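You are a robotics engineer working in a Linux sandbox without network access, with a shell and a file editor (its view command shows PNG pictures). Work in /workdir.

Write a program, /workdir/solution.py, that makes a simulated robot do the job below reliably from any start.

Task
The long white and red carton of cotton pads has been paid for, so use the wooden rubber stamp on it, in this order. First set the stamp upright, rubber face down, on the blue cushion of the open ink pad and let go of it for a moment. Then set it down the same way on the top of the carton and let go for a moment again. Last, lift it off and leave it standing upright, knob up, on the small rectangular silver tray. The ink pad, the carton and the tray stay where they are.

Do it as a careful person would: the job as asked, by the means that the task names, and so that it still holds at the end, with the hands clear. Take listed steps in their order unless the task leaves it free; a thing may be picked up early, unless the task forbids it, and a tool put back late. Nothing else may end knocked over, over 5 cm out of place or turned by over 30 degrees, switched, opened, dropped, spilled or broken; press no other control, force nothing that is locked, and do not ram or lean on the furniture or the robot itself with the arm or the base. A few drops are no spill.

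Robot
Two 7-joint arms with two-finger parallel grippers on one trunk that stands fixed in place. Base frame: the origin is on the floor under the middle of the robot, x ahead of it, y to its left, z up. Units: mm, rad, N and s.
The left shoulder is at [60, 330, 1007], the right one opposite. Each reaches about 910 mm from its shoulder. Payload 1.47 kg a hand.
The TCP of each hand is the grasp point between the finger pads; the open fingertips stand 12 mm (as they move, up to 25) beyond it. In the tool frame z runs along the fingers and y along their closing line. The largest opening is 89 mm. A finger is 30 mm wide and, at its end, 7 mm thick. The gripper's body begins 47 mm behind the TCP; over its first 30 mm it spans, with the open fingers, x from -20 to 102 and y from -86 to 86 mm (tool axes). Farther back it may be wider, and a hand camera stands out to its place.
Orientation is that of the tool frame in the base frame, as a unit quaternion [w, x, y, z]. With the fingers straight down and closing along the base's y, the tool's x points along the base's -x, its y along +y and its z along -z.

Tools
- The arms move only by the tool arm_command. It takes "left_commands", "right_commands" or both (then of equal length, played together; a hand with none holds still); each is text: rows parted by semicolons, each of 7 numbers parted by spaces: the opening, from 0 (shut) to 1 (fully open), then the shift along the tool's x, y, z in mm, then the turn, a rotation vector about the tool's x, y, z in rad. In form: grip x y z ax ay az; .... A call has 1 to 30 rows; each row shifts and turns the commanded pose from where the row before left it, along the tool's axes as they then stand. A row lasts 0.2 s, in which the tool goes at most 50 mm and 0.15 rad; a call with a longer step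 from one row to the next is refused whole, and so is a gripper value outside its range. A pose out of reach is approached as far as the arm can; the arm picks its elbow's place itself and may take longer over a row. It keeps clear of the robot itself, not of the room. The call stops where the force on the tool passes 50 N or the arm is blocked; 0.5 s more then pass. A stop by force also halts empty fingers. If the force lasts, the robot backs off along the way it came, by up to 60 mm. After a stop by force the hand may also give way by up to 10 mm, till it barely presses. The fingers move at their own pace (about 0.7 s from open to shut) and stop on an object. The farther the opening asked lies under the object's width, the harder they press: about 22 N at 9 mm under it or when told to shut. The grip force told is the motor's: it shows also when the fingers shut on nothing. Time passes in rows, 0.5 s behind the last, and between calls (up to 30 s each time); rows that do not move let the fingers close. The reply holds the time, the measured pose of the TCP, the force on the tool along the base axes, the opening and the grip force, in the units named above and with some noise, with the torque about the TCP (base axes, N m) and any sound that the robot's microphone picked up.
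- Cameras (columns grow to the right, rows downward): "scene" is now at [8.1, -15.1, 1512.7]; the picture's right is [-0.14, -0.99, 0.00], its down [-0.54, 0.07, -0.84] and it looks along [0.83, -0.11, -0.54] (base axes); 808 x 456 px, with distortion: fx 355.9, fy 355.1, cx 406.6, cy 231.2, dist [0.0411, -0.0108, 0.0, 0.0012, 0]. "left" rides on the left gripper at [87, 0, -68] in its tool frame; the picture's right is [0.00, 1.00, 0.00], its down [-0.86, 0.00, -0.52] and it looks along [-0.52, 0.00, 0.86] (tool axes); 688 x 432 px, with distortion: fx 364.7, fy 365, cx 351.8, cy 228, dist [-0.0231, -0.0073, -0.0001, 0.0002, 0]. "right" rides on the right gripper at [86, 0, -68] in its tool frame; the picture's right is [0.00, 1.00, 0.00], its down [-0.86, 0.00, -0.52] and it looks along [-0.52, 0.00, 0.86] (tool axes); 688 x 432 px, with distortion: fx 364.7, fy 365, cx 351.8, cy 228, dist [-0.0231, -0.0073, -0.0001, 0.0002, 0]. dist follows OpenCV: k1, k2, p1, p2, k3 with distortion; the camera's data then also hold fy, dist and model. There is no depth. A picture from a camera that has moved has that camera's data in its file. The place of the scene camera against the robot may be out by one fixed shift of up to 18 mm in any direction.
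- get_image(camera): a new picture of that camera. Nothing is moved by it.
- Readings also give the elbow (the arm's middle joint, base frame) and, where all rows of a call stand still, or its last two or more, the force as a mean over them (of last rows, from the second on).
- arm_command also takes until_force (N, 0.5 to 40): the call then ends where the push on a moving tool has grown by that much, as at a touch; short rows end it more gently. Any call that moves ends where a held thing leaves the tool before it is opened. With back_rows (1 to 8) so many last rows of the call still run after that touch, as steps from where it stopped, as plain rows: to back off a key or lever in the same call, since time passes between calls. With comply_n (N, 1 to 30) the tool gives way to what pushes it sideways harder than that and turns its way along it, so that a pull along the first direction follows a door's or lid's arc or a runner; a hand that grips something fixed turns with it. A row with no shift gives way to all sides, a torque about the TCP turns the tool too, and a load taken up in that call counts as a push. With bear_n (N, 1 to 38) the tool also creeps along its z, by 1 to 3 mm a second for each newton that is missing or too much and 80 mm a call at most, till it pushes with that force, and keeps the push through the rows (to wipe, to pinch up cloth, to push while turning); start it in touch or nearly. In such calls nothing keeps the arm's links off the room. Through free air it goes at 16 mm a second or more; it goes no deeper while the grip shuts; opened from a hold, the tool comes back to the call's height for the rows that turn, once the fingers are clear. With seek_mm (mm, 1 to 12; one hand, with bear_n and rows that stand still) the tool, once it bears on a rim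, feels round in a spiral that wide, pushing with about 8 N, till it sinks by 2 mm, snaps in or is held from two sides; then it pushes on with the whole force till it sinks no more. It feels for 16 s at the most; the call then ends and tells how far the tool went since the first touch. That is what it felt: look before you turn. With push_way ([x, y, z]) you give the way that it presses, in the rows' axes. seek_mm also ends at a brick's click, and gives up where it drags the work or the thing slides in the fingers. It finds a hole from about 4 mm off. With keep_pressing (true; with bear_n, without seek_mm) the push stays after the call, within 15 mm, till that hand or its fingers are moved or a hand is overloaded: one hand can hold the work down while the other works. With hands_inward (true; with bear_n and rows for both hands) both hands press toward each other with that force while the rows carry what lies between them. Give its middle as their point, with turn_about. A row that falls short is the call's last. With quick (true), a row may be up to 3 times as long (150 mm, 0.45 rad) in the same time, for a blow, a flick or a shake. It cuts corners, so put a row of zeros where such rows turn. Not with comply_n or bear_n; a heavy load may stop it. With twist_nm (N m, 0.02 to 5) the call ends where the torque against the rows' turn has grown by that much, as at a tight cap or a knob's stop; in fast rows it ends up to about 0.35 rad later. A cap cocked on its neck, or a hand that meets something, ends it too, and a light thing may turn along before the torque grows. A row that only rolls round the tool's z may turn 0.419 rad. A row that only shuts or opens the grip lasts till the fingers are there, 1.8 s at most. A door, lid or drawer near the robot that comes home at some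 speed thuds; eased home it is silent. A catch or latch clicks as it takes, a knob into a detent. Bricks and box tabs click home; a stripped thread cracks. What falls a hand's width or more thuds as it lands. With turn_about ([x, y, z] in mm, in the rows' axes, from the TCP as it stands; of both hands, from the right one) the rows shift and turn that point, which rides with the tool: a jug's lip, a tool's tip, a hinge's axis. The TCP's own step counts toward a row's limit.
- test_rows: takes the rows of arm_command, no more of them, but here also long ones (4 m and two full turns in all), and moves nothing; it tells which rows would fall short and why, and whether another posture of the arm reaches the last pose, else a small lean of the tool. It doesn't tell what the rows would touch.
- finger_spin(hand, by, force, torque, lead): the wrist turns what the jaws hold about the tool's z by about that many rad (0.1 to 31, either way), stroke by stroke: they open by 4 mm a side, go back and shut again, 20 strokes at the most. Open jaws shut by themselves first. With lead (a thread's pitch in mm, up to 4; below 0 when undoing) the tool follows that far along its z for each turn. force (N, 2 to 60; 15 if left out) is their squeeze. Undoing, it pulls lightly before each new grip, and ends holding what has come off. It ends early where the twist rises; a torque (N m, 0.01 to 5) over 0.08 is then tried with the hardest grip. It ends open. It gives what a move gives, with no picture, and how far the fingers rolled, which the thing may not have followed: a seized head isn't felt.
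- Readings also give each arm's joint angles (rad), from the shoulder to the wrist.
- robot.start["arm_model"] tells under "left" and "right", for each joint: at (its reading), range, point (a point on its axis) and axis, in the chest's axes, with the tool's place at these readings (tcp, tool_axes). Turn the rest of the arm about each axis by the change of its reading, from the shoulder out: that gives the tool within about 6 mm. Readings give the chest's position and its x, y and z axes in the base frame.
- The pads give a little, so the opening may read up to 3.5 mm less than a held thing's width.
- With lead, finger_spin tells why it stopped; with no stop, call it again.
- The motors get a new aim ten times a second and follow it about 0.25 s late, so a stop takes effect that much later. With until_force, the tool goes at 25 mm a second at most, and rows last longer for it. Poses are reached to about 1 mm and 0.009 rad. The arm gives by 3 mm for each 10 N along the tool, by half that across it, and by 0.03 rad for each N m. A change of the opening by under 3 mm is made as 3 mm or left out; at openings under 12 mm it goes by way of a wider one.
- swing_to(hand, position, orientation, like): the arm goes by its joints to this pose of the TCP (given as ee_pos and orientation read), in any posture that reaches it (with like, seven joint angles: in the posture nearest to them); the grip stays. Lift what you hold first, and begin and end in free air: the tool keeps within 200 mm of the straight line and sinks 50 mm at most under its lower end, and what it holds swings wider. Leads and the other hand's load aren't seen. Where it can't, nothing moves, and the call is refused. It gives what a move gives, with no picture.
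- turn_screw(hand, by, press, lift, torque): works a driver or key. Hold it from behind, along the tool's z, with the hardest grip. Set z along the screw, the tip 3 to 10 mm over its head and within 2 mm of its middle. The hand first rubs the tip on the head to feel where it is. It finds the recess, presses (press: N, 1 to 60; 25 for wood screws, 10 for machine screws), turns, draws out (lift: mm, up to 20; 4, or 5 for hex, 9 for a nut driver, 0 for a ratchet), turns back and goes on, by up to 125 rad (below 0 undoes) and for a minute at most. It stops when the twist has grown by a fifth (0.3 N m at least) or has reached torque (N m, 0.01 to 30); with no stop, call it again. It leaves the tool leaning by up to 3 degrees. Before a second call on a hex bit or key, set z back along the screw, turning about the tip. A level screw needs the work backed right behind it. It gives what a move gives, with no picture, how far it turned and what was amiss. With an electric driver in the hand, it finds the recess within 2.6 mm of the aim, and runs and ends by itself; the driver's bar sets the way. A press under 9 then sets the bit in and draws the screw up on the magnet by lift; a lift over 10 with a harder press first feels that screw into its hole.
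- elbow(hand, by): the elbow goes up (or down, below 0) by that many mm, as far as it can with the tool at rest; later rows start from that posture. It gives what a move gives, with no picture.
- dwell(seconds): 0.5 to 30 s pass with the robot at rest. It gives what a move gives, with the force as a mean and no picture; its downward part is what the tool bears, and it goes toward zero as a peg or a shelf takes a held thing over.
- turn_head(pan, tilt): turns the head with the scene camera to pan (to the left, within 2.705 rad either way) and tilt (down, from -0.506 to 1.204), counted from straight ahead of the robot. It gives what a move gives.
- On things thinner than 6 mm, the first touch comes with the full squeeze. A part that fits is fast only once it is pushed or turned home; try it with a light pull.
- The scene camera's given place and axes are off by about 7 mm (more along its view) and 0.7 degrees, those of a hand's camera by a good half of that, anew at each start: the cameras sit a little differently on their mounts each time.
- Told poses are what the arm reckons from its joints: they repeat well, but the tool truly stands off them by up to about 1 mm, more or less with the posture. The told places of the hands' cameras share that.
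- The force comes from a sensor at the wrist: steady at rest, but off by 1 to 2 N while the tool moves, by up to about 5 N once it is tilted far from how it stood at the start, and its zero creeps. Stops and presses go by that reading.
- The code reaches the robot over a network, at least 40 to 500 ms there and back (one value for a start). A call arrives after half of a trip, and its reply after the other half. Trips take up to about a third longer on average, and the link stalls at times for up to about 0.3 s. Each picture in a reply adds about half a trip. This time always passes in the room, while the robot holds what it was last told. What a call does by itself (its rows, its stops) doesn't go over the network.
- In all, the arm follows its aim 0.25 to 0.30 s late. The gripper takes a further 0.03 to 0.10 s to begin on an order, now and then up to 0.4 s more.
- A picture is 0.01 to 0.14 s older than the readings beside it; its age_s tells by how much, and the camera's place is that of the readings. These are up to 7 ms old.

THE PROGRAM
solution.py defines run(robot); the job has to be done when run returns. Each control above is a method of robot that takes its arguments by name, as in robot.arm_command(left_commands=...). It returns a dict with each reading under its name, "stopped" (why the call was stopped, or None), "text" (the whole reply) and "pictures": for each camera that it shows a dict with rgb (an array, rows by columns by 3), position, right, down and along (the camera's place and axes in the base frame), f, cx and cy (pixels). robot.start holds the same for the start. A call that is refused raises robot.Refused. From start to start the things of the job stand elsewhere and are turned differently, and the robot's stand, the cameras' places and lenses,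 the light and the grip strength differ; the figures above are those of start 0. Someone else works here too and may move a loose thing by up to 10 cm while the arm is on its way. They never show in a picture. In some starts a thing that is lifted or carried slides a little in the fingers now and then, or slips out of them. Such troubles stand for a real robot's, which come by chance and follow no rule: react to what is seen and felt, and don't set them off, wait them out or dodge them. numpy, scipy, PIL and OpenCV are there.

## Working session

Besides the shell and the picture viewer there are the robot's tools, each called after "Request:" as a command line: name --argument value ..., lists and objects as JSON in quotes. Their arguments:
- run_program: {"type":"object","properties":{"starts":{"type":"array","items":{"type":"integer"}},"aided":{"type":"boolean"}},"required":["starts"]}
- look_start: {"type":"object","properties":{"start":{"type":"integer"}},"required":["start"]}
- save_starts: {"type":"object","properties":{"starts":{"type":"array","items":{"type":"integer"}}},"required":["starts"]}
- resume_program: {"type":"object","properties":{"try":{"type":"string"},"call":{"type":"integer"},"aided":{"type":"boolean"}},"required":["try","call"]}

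Start 0 reads:
time_s: 0.0
left_ee_pos: [380.4, 91.9, 1068.0]
left_orientation: [0.0, 0.0, 1.0, 0.0]
left_ft_force: [0.0, 0.0, 0.0]
left_ft_torque: [0.0, 0.0, 0.0]
left_grip_width: 88.8
left_finger_force: 0.2
left_joint angles: [0.873, -0.278, -0.201, 2.032, -0.056, 1.382, -2.452]
left_elbow: [48.0, 360.1, 1303.2]
right_ee_pos: [365.9, -283.6, 1076.8]
right_orientation: [0.0, 0.001, 1.0, 0.0]
right_ft_force: [0.0, 0.0, 0.0]
right_ft_torque: [0.0, 0.0, 0.0]
right_grip_width: 88.8
right_finger_force: 0.0
right_joint angles: [1.241, -0.852, -0.684, 2.211, -0.496, 1.644, -2.431]
right_elbow: [29.1, -524.0, 1230.9]
chest position: [0.0, -0.1, 1007.1]
chest axes: [[1.0, -0.0002, 0.0], [0.0002, 1.0, 0.0], [0.0, 0.0, 1.0]]
head pan, tilt: [-0.136, 0.576]
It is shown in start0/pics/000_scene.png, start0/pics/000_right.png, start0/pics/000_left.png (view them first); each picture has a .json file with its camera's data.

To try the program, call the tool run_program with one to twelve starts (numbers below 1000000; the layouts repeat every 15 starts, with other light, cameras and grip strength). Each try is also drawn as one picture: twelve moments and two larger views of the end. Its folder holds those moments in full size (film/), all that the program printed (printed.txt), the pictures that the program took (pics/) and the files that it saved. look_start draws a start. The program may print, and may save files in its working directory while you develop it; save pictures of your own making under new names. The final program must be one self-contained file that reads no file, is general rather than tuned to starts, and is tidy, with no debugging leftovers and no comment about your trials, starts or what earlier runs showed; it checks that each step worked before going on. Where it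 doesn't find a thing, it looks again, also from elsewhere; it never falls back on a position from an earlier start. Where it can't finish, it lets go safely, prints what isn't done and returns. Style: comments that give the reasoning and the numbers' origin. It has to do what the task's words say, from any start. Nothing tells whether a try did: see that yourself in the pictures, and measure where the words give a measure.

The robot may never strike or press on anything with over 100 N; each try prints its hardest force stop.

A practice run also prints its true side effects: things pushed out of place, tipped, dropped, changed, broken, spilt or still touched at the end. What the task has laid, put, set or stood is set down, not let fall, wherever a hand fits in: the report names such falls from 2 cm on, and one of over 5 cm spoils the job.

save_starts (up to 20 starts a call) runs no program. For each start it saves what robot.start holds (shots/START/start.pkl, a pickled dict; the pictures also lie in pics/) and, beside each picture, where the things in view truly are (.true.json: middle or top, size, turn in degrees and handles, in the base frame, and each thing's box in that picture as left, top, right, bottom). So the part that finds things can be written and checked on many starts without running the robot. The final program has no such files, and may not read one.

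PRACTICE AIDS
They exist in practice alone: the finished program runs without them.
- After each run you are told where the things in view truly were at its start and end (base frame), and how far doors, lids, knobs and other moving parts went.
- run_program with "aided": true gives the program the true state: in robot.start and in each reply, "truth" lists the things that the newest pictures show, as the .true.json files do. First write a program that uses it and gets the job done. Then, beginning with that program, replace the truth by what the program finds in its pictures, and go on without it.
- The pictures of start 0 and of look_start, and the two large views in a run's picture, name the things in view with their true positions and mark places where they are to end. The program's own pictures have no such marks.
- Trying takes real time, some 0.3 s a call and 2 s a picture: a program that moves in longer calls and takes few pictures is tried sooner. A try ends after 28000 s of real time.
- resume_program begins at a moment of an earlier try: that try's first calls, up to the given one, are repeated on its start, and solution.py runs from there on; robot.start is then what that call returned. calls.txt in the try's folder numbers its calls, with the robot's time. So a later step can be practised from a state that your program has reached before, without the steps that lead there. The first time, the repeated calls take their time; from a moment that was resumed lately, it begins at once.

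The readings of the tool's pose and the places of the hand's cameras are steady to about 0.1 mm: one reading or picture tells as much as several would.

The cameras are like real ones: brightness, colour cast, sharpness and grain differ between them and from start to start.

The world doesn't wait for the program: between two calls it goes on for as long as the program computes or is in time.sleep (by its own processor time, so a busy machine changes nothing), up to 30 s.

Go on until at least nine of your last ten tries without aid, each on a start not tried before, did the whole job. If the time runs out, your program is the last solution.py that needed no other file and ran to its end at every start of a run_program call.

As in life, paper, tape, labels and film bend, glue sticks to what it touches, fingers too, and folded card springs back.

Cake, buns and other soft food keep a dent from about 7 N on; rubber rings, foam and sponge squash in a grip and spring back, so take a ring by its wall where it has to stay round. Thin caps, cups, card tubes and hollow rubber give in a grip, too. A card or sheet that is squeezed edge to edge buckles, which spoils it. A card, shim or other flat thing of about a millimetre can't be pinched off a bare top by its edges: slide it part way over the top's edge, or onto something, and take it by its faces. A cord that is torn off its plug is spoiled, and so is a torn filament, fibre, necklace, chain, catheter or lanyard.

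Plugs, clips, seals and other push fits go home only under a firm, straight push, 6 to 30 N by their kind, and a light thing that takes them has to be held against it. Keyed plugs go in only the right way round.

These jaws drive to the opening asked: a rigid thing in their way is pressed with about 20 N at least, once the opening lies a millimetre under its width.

```bash
cd /workdir; ls -laR . | head -60; cat start0/pics/*.json; nproc; free -g; python3 -c "import numpy, scipy, cv2, PIL, sys; print(sys.version, numpy.__version__, scipy.__version__, cv2.__version__, PIL.__version__)"
```

```text
.:
total 16
drwxr-xr-x  4 agent agent 4096 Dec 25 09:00 .
drwxr-xr-x 22 root  root  4096 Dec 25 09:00 ..
drwxr-xr-x  2 agent agent 4096 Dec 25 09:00 pics
drwxr-xr-x  3 agent agent 4096 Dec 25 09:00 start0

./pics:
total 8
drwxr-xr-x 2 agent agent 4096 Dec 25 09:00 .
drwxr-xr-x 4 agent agent 4096 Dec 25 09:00 ..

./start0:
total 12
drwxr-xr-x 3 agent agent 4096 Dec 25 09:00 .
drwxr-xr-x 4 agent agent 4096 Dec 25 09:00 ..
drwxr-xr-x 2 agent agent 4096 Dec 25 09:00 pics

./start0/pics:
total 1260
drwxr-xr-x 2 agent agent   4096 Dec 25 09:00 .
drwxr-xr-x 3 agent agent   4096 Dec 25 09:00 ..
-rw-r--r-- 1 agent agent    274 Jan  1  1970 000_left.json
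-rw-r--r-- 1 agent agent 357396 Jan  1  1970 000_left.png
-rw-r--r-- 1 agent agent    275 Jan  1  1970 000_right.json
-rw-r--r-- 1 agent agent 397266 Jan  1  1970 000_right.png
-rw-r--r-- 1 agent agent    270 Jan  1  1970 000_scene.json
-rw-r--r-- 1 agent agent 508037 Jan  1  1970 000_scene.png
{"position": [294.2, 92.0, 1137.4], "right": [0.0002, 1.0, -0.0001], "down": [0.8555, -0.0002, 0.5179], "along": [0.5179, -0.0002, -0.8555], "f": 364.7, "cx": 351.8, "cy": 228.0, "fy": 365.0, "dist": [-0.0231, -0.0073, -0.0001, 0.0002, 0], "model": "radial", "age_s": 0.026}{"position": [279.5, -283.1, 1145.9], "right": [0.0011, 1.0, 0.0003], "down": [0.8558, -0.0011, 0.5172], "along": [0.5172, -0.0003, -0.8558], "f": 364.7, "cx": 351.8, "cy": 228.0, "fy": 365.0, "dist": [-0.0231, -0.0073, -0.0001, 0.0002, 0], "model": "radial", "age_s": 0.038}{"position": [8.1, -15.1, 1512.7], "right": [-0.1356, -0.9908, 0.0], "down": [-0.5397, 0.0739, -0.8386], "along": [0.8309, -0.1137, -0.5447], "f": 355.9, "cx": 406.6, "cy": 231.2, "fy": 355.1, "dist": [0.0411, -0.0108, 0.0, 0.0012, 0], "model": "radial", "age_s": 0.027}2
               total        used        free      shared  buff/cache   available
Mem:               3           0           3           0           0           3
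Swap:              0           0           0
3.13.15 (main, Aug  5 2026, 12:25:43) [GCC 15.3.0] 2.3.5 1.16.1 4.12.0 12.3.0
```

View /workdir/start0/pics/000_scene.png

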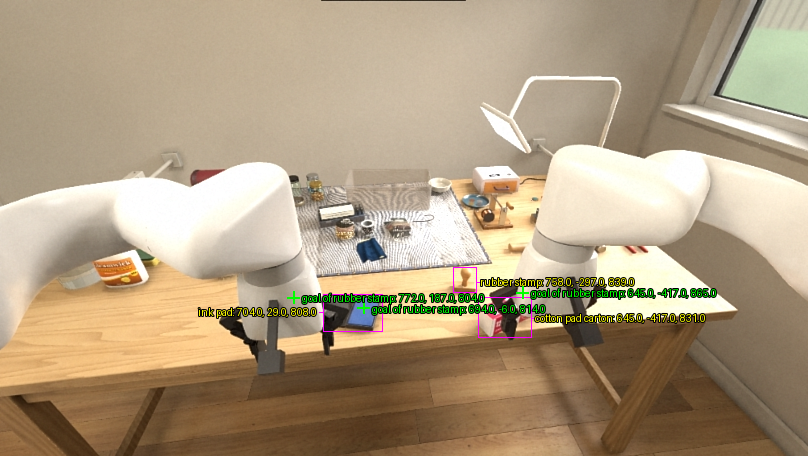

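View /workdir/start0/pics/000_right.png

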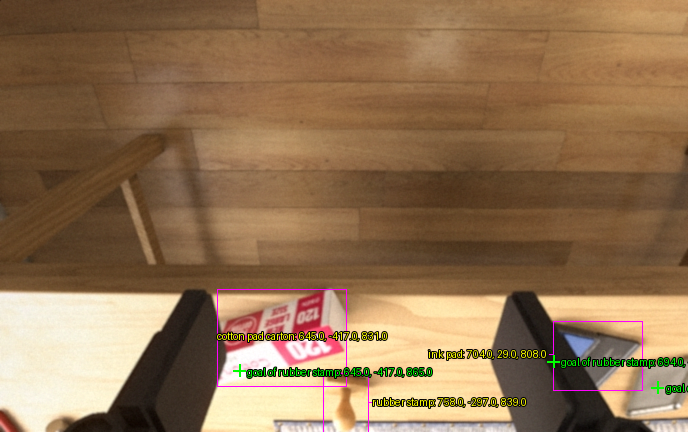

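View /workdir/start0/pics/000_left.png

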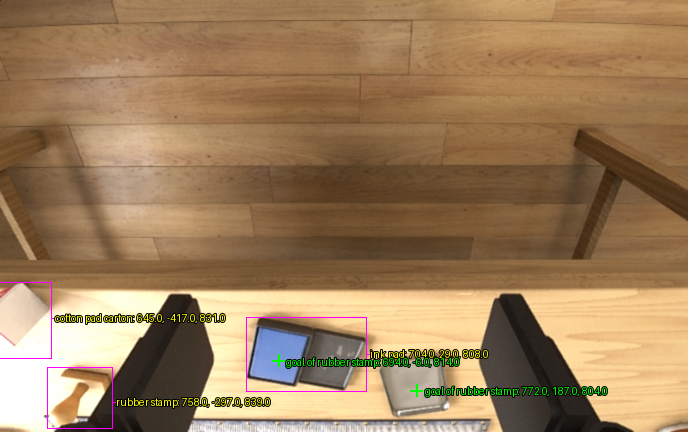

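Request:
save_starts --starts '[0,1,2,3,4,5,6,7,8,9,10,11,12,13,14]'

```text
shots/0: start.pkl, pics/000_scene.true.json, pics/000_right.true.json, pics/000_left.true.json
shots/1: start.pkl, pics/000_scene.true.json, pics/000_right.true.json, pics/000_left.true.json
shots/2: start.pkl, pics/000_scene.true.json, pics/000_right.true.json, pics/000_left.true.json
shots/3: start.pkl, pics/000_scene.true.json, pics/000_right.true.json, pics/000_left.true.json
shots/4: start.pkl, pics/000_scene.true.json, pics/000_right.true.json, pics/000_left.true.json
shots/5: start.pkl, pics/000_scene.true.json, pics/000_right.true.json, pics/000_left.true.json
shots/6: start.pkl, pics/000_scene.true.json, pics/000_right.true.json, pics/000_left.true.json
shots/7: start.pkl, pics/000_scene.true.json, pics/000_right.true.json, pics/000_left.true.json
shots/8: start.pkl, pics/000_scene.true.json, pics/000_right.true.json, pics/000_left.true.json
shots/9: start.pkl, pics/000_scene.true.json, pics/000_right.true.json, pics/000_left.true.json
shots/10: start.pkl, pics/000_scene.true.json, pics/000_right.true.json, pics/000_left.true.json
shots/11: start.pkl, pics/000_scene.true.json, pics/000_right.true.json, pics/000_left.true.json
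shots/12: start.pkl, pics/000_scene.true.json, pics/000_right.true.json, pics/000_left.true.json
shots/13: start.pkl, pics/000_scene.true.json, pics/000_right.true.json, pics/000_left.true.json
shots/14: start.pkl, pics/000_scene.true.json, pics/000_right.true.json, pics/000_left.true.json
```

```bash
cd /workdir; ls shots/0 shots/0/pics; cat shots/0/pics/000_scene.true.json; echo; python3 -c "
import pickle, numpy as np
s=pickle.load(open('shots/0/start.pkl','rb'))
for k,v in s.items():
    if k=='pictures':
        for c,p in v.items():
            print(c,{kk:(vv if kk!='rgb' else vv.shape) for kk,vv in p.items()})
    else: print(k,':',v)
"
```

```text
shots/0:
pics
start.pkl

shots/0/pics:
000_left.json
000_left.png
000_left.true.json
000_right.json
000_right.png
000_right.true.json
000_scene.json
000_scene.png
000_scene.true.json
{"time_s": 0.0, "things": [{"name": "rubber stamp", "centre": [758.0, -297.0, 839.0], "size": [62.0, 32.0, 78.0], "yaw": 78.0, "tilt": 0, "foot_top_z": [800.0, 878.0], "box": [453, 267, 476, 292]}, {"name": "ink pad", "top": [694.0, -6.0, 814.0], "size": [96.0, 58.0], "yaw": -16.0}, {"name": "cotton pad carton", "centre": [645.0, -417.0, 831.0], "size": [245.0, 48.0, 62.0], "yaw": -68.0, "tilt": 0, "foot_top_z": [800.0, 862.0], "box": [478, 297, 531, 337]}, {"name": "silver tray", "top": [772.0, 187.0, 804.0], "size": [118.0, 78.0], "yaw": 13.0}, {"name": "ink pad", "centre": [704.0, 29.0, 808.0], "size": [110.0, 144.0, 16.0], "yaw": -16.0, "tilt": 0, "foot_top_z": [800.0, 816.0], "box": [323, 294, 382, 331]}]}
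stopped : None
text : time_s: 0.0
left_ee_pos: [380.4, 91.9, 1068.0]
left_orientation: [0.0, 0.0, 1.0, 0.0]
left_ft_force: [0.0, 0.0, 0.0]
left_ft_torque: [0.0, 0.0, 0.0]
left_grip_width: 88.8
left_finger_force: 0.2
left_joint angles: [0.873, -0.278, -0.201, 2.032, -0.056, 1.382, -2.452]
left_elbow: [48.0, 360.1, 1303.2]
right_ee_pos: [365.9, -283.6, 1076.8]
right_orientation: [0.0, 0.001, 1.0, 0.0]
right_ft_force: [0.0, 0.0, 0.0]
right_ft_torque: [0.0, 0.0, 0.0]
right_grip_width: 88.8
right_finger_force: 0.0
right_joint angles: [1.241, -0.852, -0.684, 2.211, -0.496, 1.644, -2.431]
right_elbow: [29.1, -524.0, 1230.9]
chest position: [0.0, -0.1, 1007.1]
chest axes: [[1.0, -0.0002, 0.0], [0.0002, 1.0, 0.0], [0.0, 0.0, 1.0]]
head pan, tilt: [-0.136, 0.576]
time_s : 0.0
left_ee_pos : [380.4, 91.9, 1068.0]
left_orientation : [0.0, 0.0, 1.0, 0.0]
left_ft_force : [0.0, 0.0, 0.0]
left_ft_torque : [0.0, 0.0, 0.0]
left_grip_width : 88.8
left_finger_force : 0.2
left_joint angles : [0.873, -0.278, -0.201, 2.032, -0.056, 1.382, -2.452]
left_elbow : [48.0, 360.1, 1303.2]
right_ee_pos : [365.9, -283.6, 1076.8]
right_orientation : [0.0, 0.001, 1.0, 0.0]
right_ft_force : [0.0, 0.0, 0.0]
right_ft_torque : [0.0, 0.0, 0.0]
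right_grip_width : 88.8
right_finger_force : 0.0
right_joint angles : [1.241, -0.852, -0.684, 2.211, -0.496, 1.644, -2.431]
right_elbow : [29.1, -524.0, 1230.9]
chest position : [0.0, -0.1, 1007.1]
chest axes : [[1.0, -0.0002, 0.0], [0.0002, 1.0, 0.0], [0.0, 0.0, 1.0]]
head pan, tilt : [-0.136, 0.576]
scene {'position': array([   8.1,  -15.1, 1512.7]), 'right': array([-0.1356, -0.9908,  0.    ]), 'down': array([-0.5397,  0.0739, -0.8386]), 'along': array([ 0.8309, -0.1137, -0.5447]), 'f': 355.9, 'cx': 406.6, 'cy': 231.2, 'fy': 355.1, 'dist': array([ 0.0411, -0.0108,  0.    ,  0.0012,  0.    ]), 'model': 'radial', 'age_s': 0.027, 'rgb': (456, 808, 3)}
right {'position': array([ 279.5, -283.1, 1145.9]), 'right': array([1.1e-03, 1.0e+00, 3.0e-04]), 'down': array([ 0.8558, -0.0011,  0.5172]), 'along': array([ 5.172e-01, -3.000e-04, -8.558e-01]), 'f': 364.7, 'cx': 351.8, 'cy': 228.0, 'fy': 365.0, 'dist': array([-0.0231, -0.0073, -0.0001,  0.0002,  0.    ]), 'model': 'radial', 'age_s': 0.038, 'rgb': (432, 688, 3)}
left {'position': array([ 294.2,   92. , 1137.4]), 'right': array([ 2.e-04,  1.e+00, -1.e-04]), 'down': array([ 8.555e-01, -2.000e-04,  5.179e-01]), 'along': array([ 5.179e-01, -2.000e-04, -8.555e-01]), 'f': 364.7, 'cx': 351.8, 'cy': 228.0, 'fy': 365.0, 'dist': array([-0.0231, -0.0073, -0.0001,  0.0002,  0.    ]), 'model': 'radial', 'age_s': 0.026, 'rgb': (432, 688, 3)}
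arm_model : {'left': {'at': [0.87319, -0.27768, -0.20141, 2.03156, -0.05585, 1.3823, -2.45201], 'range': [[-3.05433, 3.05433], [-2.02458, 2.05949], [-3.05433, 3.05433], [-0.05236, 3.15905], [-3.05433, 3.05433], [-1.65806, 3.10669], [-3.05433, 3.05433]], 'point': [[60.0, 330.0, 0.0], [60.0, 330.0, 0.0], [8.4, 391.5, 281.8], [48.2, 360.4, 295.9], [321.7, 140.4, 307.8], [321.7, 140.4, 307.8], [380.4, 92.0, 210.8]], 'axis': [[0.0, 0.0, -1.0], [0.7663, 0.6424, 0.0], [0.1761, -0.21, -0.9617], [0.6272, 0.7769, -0.0548], [-0.7578, 0.625, 0.1872], [0.6363, 0.7715, -0.0001], [-0.0001, 0.0002, 1.0]], 'slides': [False, False, False, False, False, False, False], 'tcp': [380.4, 92.0, 61.0], 'tool_axes': [[-1.0, 0.0, -0.0001], [0.0, 1.0, -0.0002], [0.0001, -0.0002, -1.0]]}, 'right': {'at': [1.24163, -0.85102, -0.68417, 2.21151, -0.49655, 1.6441, -2.43194], 'range': [[-3.05433, 3.05433], [-2.02458, 2.05949], [-3.05433, 3.05433], [-0.05236, 3.15905], [-3.05433, 3.05433], [-1.65806, 3.10669], [-3.05433, 3.05433]], 'point': [[60.0, -330.0, 0.0], [60.0, -330.0, 0.0], [-11.2, -538.5, 193.2], [28.9, -523.8, 223.8], [308.4, -332.8, 316.7], [308.4, -332.8, 316.7], [366.1, -283.3, 219.7]], 'axis': [[0.0, 0.0, 1.0], [-0.9463, 0.3232, 0.0], [-0.243, -0.7116, 0.6592], [-0.5987, 0.6448, 0.4752], [0.7571, 0.6492, 0.073], [-0.6509, 0.7591, 0.0002], [-0.0003, 0.0, -1.0]], 'slides': [False, False, False, False, False, False, False], 'tcp': [366.1, -283.3, 69.9], 'tool_axes': [[-1.0, 0.0008, 0.0003], [0.0008, 1.0, 0.0], [-0.0003, 0.0, -1.0]]}}
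```

```bash
cd /workdir; python3 -c "
import pickle, numpy as np, json
for i in range(15):
    s=pickle.load(open(f'shots/{i}/start.pkl','rb'))
    print('---',i, s['left_ee_pos'], s['left_orientation'], s['right_ee_pos'], s['right_orientation'], s['chest position'], s['head pan, tilt'], s['pictures']['scene']['position'], s['pictures']['scene']['f'], s['pictures']['left']['f'], s['pictures']['right']['f'])
    seen={}
    for c in ['scene','left','right']:
        for t in json.load(open(f'shots/{i}/pics/000_{c}.true.json'))['things']:
            k=(t['name'],'top' in t)
            seen.setdefault(k,t)
    for k,t in sorted(seen.items()):
        print('   ',{a:b for a,b in t.items() if a not in('box',)})
"
python3 - <<'E'
import cv2, numpy as np
ims=[cv2.imread(f'/workdir/shots/{i}/pics/000_scene.png') for i in range(15)]
for k in range(0,15,4):
    g=ims[k:k+4]
    while len(g)<4: g.append(np.zeros_like(ims[0]))
    cv2.imwrite(f'/workdir/pics/sc_{k}.png',np.vstack([np.hstack(g[:2]),np.hstack(g[2:])]))
E
```

```text
--- 0 [380.4, 91.9, 1068.0] [0.0, 0.0, 1.0, 0.0] [365.9, -283.6, 1076.8] [0.0, 0.001, 1.0, 0.0] [0.0, -0.1, 1007.1] [-0.136, 0.576] [   8.1  -15.1 1512.7] 355.9 364.7 364.7
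    {'name': 'cotton pad carton', 'centre': [645.0, -417.0, 831.0], 'size': [245.0, 48.0, 62.0], 'yaw': -68.0, 'tilt': 0, 'foot_top_z': [800.0, 862.0]}
    {'name': 'ink pad', 'centre': [704.0, 29.0, 808.0], 'size': [110.0, 144.0, 16.0], 'yaw': -16.0, 'tilt': 0, 'foot_top_z': [800.0, 816.0]}
    {'name': 'ink pad', 'top': [694.0, -6.0, 814.0], 'size': [96.0, 58.0], 'yaw': -16.0}
    {'name': 'rubber stamp', 'centre': [758.0, -297.0, 839.0], 'size': [62.0, 32.0, 78.0], 'yaw': 78.0, 'tilt': 0, 'foot_top_z': [800.0, 878.0]}
    {'name': 'silver tray', 'top': [772.0, 187.0, 804.0], 'size': [118.0, 78.0], 'yaw': 13.0}
--- 1 [386.5, 63.8, 1098.3] [0.001, -0.001, 1.0, -0.001] [371.0, -276.6, 1099.4] [0.0, 0.0, 1.0, 0.0] [-0.1, 0.2, 1007.1] [0.133, 0.752] [-1.0000e+00  1.3500e+01  1.4939e+03] 279.2 364.7 364.7
    {'name': 'cotton pad carton', 'centre': [773.0, -473.0, 831.0], 'size': [245.0, 48.0, 62.0], 'yaw': -85.0, 'tilt': 0, 'foot_top_z': [800.0, 862.0]}
    {'name': 'ink pad', 'centre': [637.0, -58.0, 808.0], 'size': [110.0, 144.0, 16.0], 'yaw': -166.0, 'tilt': 0, 'foot_top_z': [800.0, 816.0]}
    {'name': 'ink pad', 'top': [628.0, -23.0, 814.0], 'size': [96.0, 58.0], 'yaw': -166.0}
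    {'name': 'rubber stamp', 'centre': [663.0, -254.0, 839.0], 'size': [62.0, 32.0, 78.0], 'yaw': 21.0, 'tilt': 0, 'foot_top_z': [800.0, 878.0]}
    {'name': 'silver tray', 'top': [719.0, 146.0, 804.0], 'size': [118.0, 78.0], 'yaw': -90.0}
--- 2 [382.0, 261.6, 1081.4] [0.0, 0.0, 1.0, 0.0] [462.3, -22.5, 1073.0] [0.0, 0.0, 1.0, 0.001] [-0.0, 0.1, 1007.1] [0.038, 0.799] [  -3.1    3.9 1489.2] 323.9 364.7 364.7
    {'name': 'cotton pad carton', 'centre': [717.0, -112.0, 831.0], 'size': [245.0, 48.0, 62.0], 'yaw': -90.0, 'tilt': 0, 'foot_top_z': [800.0, 862.0]}
    {'name': 'ink pad', 'centre': [589.0, 201.0, 808.0], 'size': [110.0, 144.0, 16.0], 'yaw': -103.0, 'tilt': 0, 'foot_top_z': [800.0, 816.0]}
    {'name': 'ink pad', 'top': [554.0, 209.0, 814.0], 'size': [96.0, 58.0], 'yaw': -103.0}
    {'name': 'rubber stamp', 'centre': [541.0, 25.0, 839.0], 'size': [62.0, 32.0, 78.0], 'yaw': 146.0, 'tilt': 0, 'foot_top_z': [800.0, 878.0]}
--- 3 [389.6, 40.2, 1070.9] [0.0, 0.0, 1.0, 0.0] [442.9, -384.8, 1074.8] [-0.001, 0.0, 1.0, -0.002] [0.1, 0.1, 1007.0] [-0.117, 0.618] [   6.5  -12.7 1508. ] 310.4 364.7 364.7
    {'name': 'cotton pad carton', 'centre': [647.0, -456.0, 831.0], 'size': [245.0, 48.0, 62.0], 'yaw': -80.0, 'tilt': 0, 'foot_top_z': [800.0, 862.0]}
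    {'name': 'ink pad', 'centre': [592.0, -213.0, 808.0], 'size': [110.0, 144.0, 16.0], 'yaw': -105.0, 'tilt': 0, 'foot_top_z': [800.0, 816.0]}
    {'name': 'ink pad', 'top': [557.0, -204.0, 814.0], 'size': [96.0, 58.0], 'yaw': -105.0}
    {'name': 'rubber stamp', 'centre': [556.0, -438.0, 839.0], 'size': [62.0, 32.0, 78.0], 'yaw': 171.0, 'tilt': 0, 'foot_top_z': [800.0, 878.0]}
    {'name': 'silver display tray', 'centre': [679.0, 232.0, 804.0], 'size': [130.0, 90.0, 9.0], 'yaw': 87.0, 'tilt': 0, 'foot_top_z': [800.0, 809.0]}
    {'name': 'silver tray', 'top': [679.0, 232.0, 804.0], 'size': [118.0, 78.0], 'yaw': 87.0}
--- 4 [382.1, 86.0, 1150.7] [-0.001, 0.0, 1.0, 0.0] [313.2, -640.2, 1155.5] [0.002, 0.001, 1.0, 0.0] [-0.0, 0.1, 1007.1] [-0.028, 0.958] [ -14.7   -2.4 1474.4] 372.7 364.7 364.7
    {'name': 'cotton pad carton', 'centre': [674.0, -477.0, 831.0], 'size': [245.0, 48.0, 62.0], 'yaw': -113.0, 'tilt': 0, 'foot_top_z': [800.0, 862.0]}
    {'name': 'ink pad', 'top': [702.0, 91.0, 814.0], 'size': [96.0, 58.0], 'yaw': 79.0}
    {'name': 'rubber stamp', 'centre': [662.0, -235.0, 839.0], 'size': [62.0, 32.0, 78.0], 'yaw': -167.0, 'tilt': 0, 'foot_top_z': [800.0, 878.0]}
    {'name': 'silver tray', 'top': [714.0, 245.0, 804.0], 'size': [118.0, 78.0], 'yaw': 19.0}
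--- 5 [319.5, 24.3, 1155.8] [0.0, 0.0, 1.0, 0.0] [340.3, -313.3, 1137.3] [0.001, -0.001, 1.0, 0.001] [0.3, 0.1, 1007.0] [-0.138, 0.913] [ -12.   -12.5 1478.5] 313.5 364.7 364.7
    {'name': 'cotton pad carton', 'centre': [665.0, -606.0, 831.0], 'size': [245.0, 48.0, 62.0], 'yaw': 53.0, 'tilt': 0, 'foot_top_z': [800.0, 862.0]}
    {'name': 'ink pad', 'top': [632.0, -47.0, 814.0], 'size': [96.0, 58.0], 'yaw': -165.0}
    {'name': 'rubber stamp', 'centre': [659.0, -349.0, 839.0], 'size': [62.0, 32.0, 78.0], 'yaw': -100.0, 'tilt': 0, 'foot_top_z': [800.0, 878.0]}
    {'name': 'silver tray', 'top': [655.0, 117.0, 804.0], 'size': [118.0, 78.0], 'yaw': -86.0}
--- 6 [384.8, 71.5, 1141.0] [0.0, 0.0, 1.0, 0.0] [272.6, -669.4, 1117.8] [0.0, 0.0, 1.0, -0.001] [0.1, -0.0, 1007.0] [-0.059, 0.682] [   3.8   -6.3 1501.2] 339.4 364.7 364.7
    {'name': 'cotton pad carton', 'centre': [615.0, -565.0, 831.0], 'size': [245.0, 48.0, 62.0], 'yaw': 70.0, 'tilt': 0, 'foot_top_z': [800.0, 862.0]}
    {'name': 'ink pad', 'centre': [610.0, -2.0, 808.0], 'size': [110.0, 144.0, 16.0], 'yaw': -65.0, 'tilt': 0, 'foot_top_z': [800.0, 816.0]}
    {'name': 'ink pad', 'top': [577.0, -17.0, 814.0], 'size': [96.0, 58.0], 'yaw': -65.0}
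    {'name': 'rubber stamp', 'centre': [618.0, -351.0, 839.0], 'size': [62.0, 32.0, 78.0], 'yaw': 43.0, 'tilt': 0, 'foot_top_z': [800.0, 878.0]}
    {'name': 'silver tray', 'top': [618.0, 283.0, 804.0], 'size': [118.0, 78.0], 'yaw': -99.0}
--- 7 [388.0, 252.2, 1113.9] [0.0, 0.001, 1.0, 0.0] [385.5, -67.1, 1145.1] [0.0, 0.001, 1.0, 0.0] [-0.1, 0.1, 1007.2] [0.126, 0.642] [   5.2   13.5 1505.4] 307.6 364.7 364.7
    {'name': 'cotton pad carton', 'centre': [626.0, -149.0, 831.0], 'size': [245.0, 48.0, 62.0], 'yaw': -39.0, 'tilt': 0, 'foot_top_z': [800.0, 862.0]}
    {'name': 'ink pad', 'centre': [698.0, 296.0, 808.0], 'size': [110.0, 144.0, 16.0], 'yaw': -72.0, 'tilt': 0, 'foot_top_z': [800.0, 816.0]}
    {'name': 'ink pad', 'top': [664.0, 284.0, 814.0], 'size': [96.0, 58.0], 'yaw': -72.0}
    {'name': 'rubber stamp', 'centre': [596.0, 13.0, 839.0], 'size': [62.0, 32.0, 78.0], 'yaw': -38.0, 'tilt': 0, 'foot_top_z': [800.0, 878.0]}
    {'name': 'silver tray', 'top': [669.0, 450.0, 804.0], 'size': [118.0, 78.0], 'yaw': 171.0}
--- 8 [391.4, 21.6, 1144.0] [0.0, 0.0, 1.0, 0.0] [350.8, -301.4, 1124.5] [0.001, 0.001, 1.0, 0.0] [0.1, 0.1, 1007.0] [-0.19, 0.935] [ -14.6  -16.8 1476.3] 314.7 364.7 364.7
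    {'name': 'cotton pad carton', 'centre': [645.0, -587.0, 831.0], 'size': [245.0, 48.0, 62.0], 'yaw': -87.0, 'tilt': 0, 'foot_top_z': [800.0, 862.0]}
    {'name': 'ink pad', 'centre': [615.0, -112.0, 808.0], 'size': [110.0, 144.0, 16.0], 'yaw': 156.0, 'tilt': 0, 'foot_top_z': [800.0, 816.0]}
    {'name': 'ink pad', 'top': [630.0, -79.0, 814.0], 'size': [96.0, 58.0], 'yaw': 156.0}
    {'name': 'rubber stamp', 'centre': [601.0, -294.0, 839.0], 'size': [62.0, 32.0, 78.0], 'yaw': -169.0, 'tilt': 0, 'foot_top_z': [800.0, 878.0]}
    {'name': 'silver tray', 'top': [667.0, 152.0, 804.0], 'size': [118.0, 78.0], 'yaw': -90.0}
--- 9 [372.4, 120.8, 1103.0] [0.0, 0.0, 1.0, 0.0] [375.9, -269.8, 1080.7] [0.0, -0.001, 1.0, -0.003] [0.1, 0.1, 1006.9] [-0.152, 0.897] [ -11.   -13.9 1479.7] 374.4 364.7 364.7
    {'name': 'cotton pad carton', 'centre': [682.0, -460.0, 831.0], 'size': [245.0, 48.0, 62.0], 'yaw': -108.0, 'tilt': 0, 'foot_top_z': [800.0, 862.0]}
    {'name': 'ink pad', 'centre': [554.0, -107.0, 808.0], 'size': [110.0, 144.0, 16.0], 'yaw': -81.0, 'tilt': 0, 'foot_top_z': [800.0, 816.0]}
    {'name': 'ink pad', 'top': [518.0, -113.0, 814.0], 'size': [96.0, 58.0], 'yaw': -81.0}
    {'name': 'rubber stamp', 'centre': [697.0, -170.0, 839.0], 'size': [62.0, 32.0, 78.0], 'yaw': -108.0, 'tilt': 0, 'foot_top_z': [800.0, 878.0]}
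    {'name': 'silver tray', 'top': [628.0, 391.0, 804.0], 'size': [118.0, 78.0], 'yaw': 76.0}
--- 10 [448.3, 113.6, 1049.0] [0.0, 0.0, 1.0, 0.0] [414.7, -277.0, 1145.5] [0.0, 0.0, 1.0, 0.0] [-0.0, 0.1, 1006.9] [-0.084, 0.667] [   4.3   -9.  1502.8] 327.1 364.7 364.7
    {'name': 'cotton pad carton', 'centre': [763.0, -605.0, 831.0], 'size': [245.0, 48.0, 62.0], 'yaw': -93.0, 'tilt': 0, 'foot_top_z': [800.0, 862.0]}
    {'name': 'ink pad', 'centre': [651.0, -112.0, 808.0], 'size': [110.0, 144.0, 16.0], 'yaw': -105.0, 'tilt': 0, 'foot_top_z': [800.0, 816.0]}
    {'name': 'ink pad', 'top': [616.0, -103.0, 814.0], 'size': [96.0, 58.0], 'yaw': -105.0}
    {'name': 'rubber stamp', 'centre': [564.0, -261.0, 839.0], 'size': [62.0, 32.0, 78.0], 'yaw': 57.0, 'tilt': 0, 'foot_top_z': [800.0, 878.0]}
    {'name': 'silver display tray', 'centre': [645.0, 325.0, 804.0], 'size': [130.0, 90.0, 9.0], 'yaw': 67.0, 'tilt': 0, 'foot_top_z': [800.0, 809.0]}
    {'name': 'silver tray', 'top': [645.0, 325.0, 804.0], 'size': [118.0, 78.0], 'yaw': 67.0}
--- 11 [438.3, 148.7, 1047.5] [0.0, 0.0, 1.0, 0.0] [310.4, -642.5, 1128.0] [0.0, 0.0, 1.0, 0.0] [-0.0, -0.1, 1007.0] [0.175, 0.675] [   2.7   18.5 1501.9] 320.2 364.7 364.7
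    {'name': 'cotton pad carton', 'centre': [768.0, -315.0, 831.0], 'size': [245.0, 48.0, 62.0], 'yaw': -74.0, 'tilt': 0, 'foot_top_z': [800.0, 862.0]}
    {'name': 'ink pad', 'centre': [660.0, -62.0, 808.0], 'size': [110.0, 144.0, 16.0], 'yaw': 92.0, 'tilt': 0, 'foot_top_z': [800.0, 816.0]}
    {'name': 'ink pad', 'top': [696.0, -61.0, 814.0], 'size': [96.0, 58.0], 'yaw': 92.0}
    {'name': 'rubber stamp', 'centre': [614.0, -212.0, 839.0], 'size': [62.0, 32.0, 78.0], 'yaw': -74.0, 'tilt': 0, 'foot_top_z': [800.0, 878.0]}
    {'name': 'silver display tray', 'centre': [650.0, 189.0, 804.0], 'size': [130.0, 90.0, 9.0], 'yaw': 164.0, 'tilt': 0, 'foot_top_z': [800.0, 809.0]}
    {'name': 'silver tray', 'top': [650.0, 189.0, 804.0], 'size': [118.0, 78.0], 'yaw': 164.0}
--- 12 [369.6, 129.2, 1140.3] [-0.001, 0.0, 1.0, 0.0] [430.6, -237.1, 1064.1] [0.0, 0.0, 1.0, 0.0] [0.1, 0.2, 1007.0] [0.077, 0.667] [   4.4    8.3 1502.8] 349.1 364.7 364.7
    {'name': 'cotton pad carton', 'centre': [664.0, -509.0, 831.0], 'size': [245.0, 48.0, 62.0], 'yaw': -98.0, 'tilt': 0, 'foot_top_z': [800.0, 862.0]}
    {'name': 'ink pad', 'centre': [557.0, -109.0, 808.0], 'size': [110.0, 144.0, 16.0], 'yaw': -173.0, 'tilt': 0, 'foot_top_z': [800.0, 816.0]}
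    {'name': 'ink pad', 'top': [552.0, -73.0, 814.0], 'size': [96.0, 58.0], 'yaw': -173.0}
    {'name': 'rubber stamp', 'centre': [696.0, -108.0, 839.0], 'size': [62.0, 32.0, 78.0], 'yaw': -13.0, 'tilt': 0, 'foot_top_z': [800.0, 878.0]}
    {'name': 'silver tray', 'top': [633.0, 306.0, 804.0], 'size': [118.0, 78.0], 'yaw': 102.0}
--- 13 [385.6, 66.1, 1109.5] [0.0, 0.001, 1.0, 0.0] [373.5, -273.1, 1092.2] [-0.001, 0.0, 1.0, 0.0] [-0.0, -0.1, 1006.9] [-0.213, 0.834] [  -7.7  -20.4 1485.7] 288.1 364.7 364.7
    {'name': 'cotton pad carton', 'centre': [629.0, -343.0, 831.0], 'size': [245.0, 48.0, 62.0], 'yaw': 1.0, 'tilt': 0, 'foot_top_z': [800.0, 862.0]}
    {'name': 'ink pad', 'centre': [601.0, -43.0, 808.0], 'size': [110.0, 144.0, 16.0], 'yaw': 155.0, 'tilt': 0, 'foot_top_z': [800.0, 816.0]}
    {'name': 'ink pad', 'top': [616.0, -10.0, 814.0], 'size': [96.0, 58.0], 'yaw': 155.0}
    {'name': 'rubber stamp', 'centre': [710.0, -269.0, 839.0], 'size': [62.0, 32.0, 78.0], 'yaw': -26.0, 'tilt': 0, 'foot_top_z': [800.0, 878.0]}
    {'name': 'silver display tray', 'centre': [603.0, 181.0, 804.0], 'size': [130.0, 90.0, 9.0], 'yaw': -107.0, 'tilt': 0, 'foot_top_z': [800.0, 809.0]}
    {'name': 'silver tray', 'top': [603.0, 181.0, 804.0], 'size': [118.0, 78.0], 'yaw': -107.0}
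--- 14 [385.2, 70.0, 1061.1] [0.0, 0.001, 1.0, 0.0] [335.2, -202.2, 1141.9] [0.0, 0.0, 1.0, 0.0] [-0.0, -0.0, 1007.1] [-0.384, 0.709] [  -5.1  -39.1 1498.4] 364.3 364.7 364.7
    {'name': 'cotton pad carton', 'centre': [601.0, -404.0, 831.0], 'size': [245.0, 48.0, 62.0], 'yaw': -131.0, 'tilt': 0, 'foot_top_z': [800.0, 862.0]}
    {'name': 'ink pad', 'centre': [544.0, -167.0, 808.0], 'size': [110.0, 144.0, 16.0], 'yaw': -172.0, 'tilt': 0, 'foot_top_z': [800.0, 816.0]}
    {'name': 'ink pad', 'top': [539.0, -131.0, 814.0], 'size': [96.0, 58.0], 'yaw': -172.0}
    {'name': 'rubber stamp', 'centre': [660.0, -169.0, 839.0], 'size': [62.0, 32.0, 78.0], 'yaw': 171.0, 'tilt': 0, 'foot_top_z': [800.0, 878.0]}
    {'name': 'silver display tray', 'centre': [644.0, 141.0, 804.0], 'size': [130.0, 90.0, 9.0], 'yaw': 130.0, 'tilt': 0, 'foot_top_z': [800.0, 809.0]}
    {'name': 'silver tray', 'top': [644.0, 141.0, 804.0], 'size': [118.0, 78.0], 'yaw': 130.0}
```

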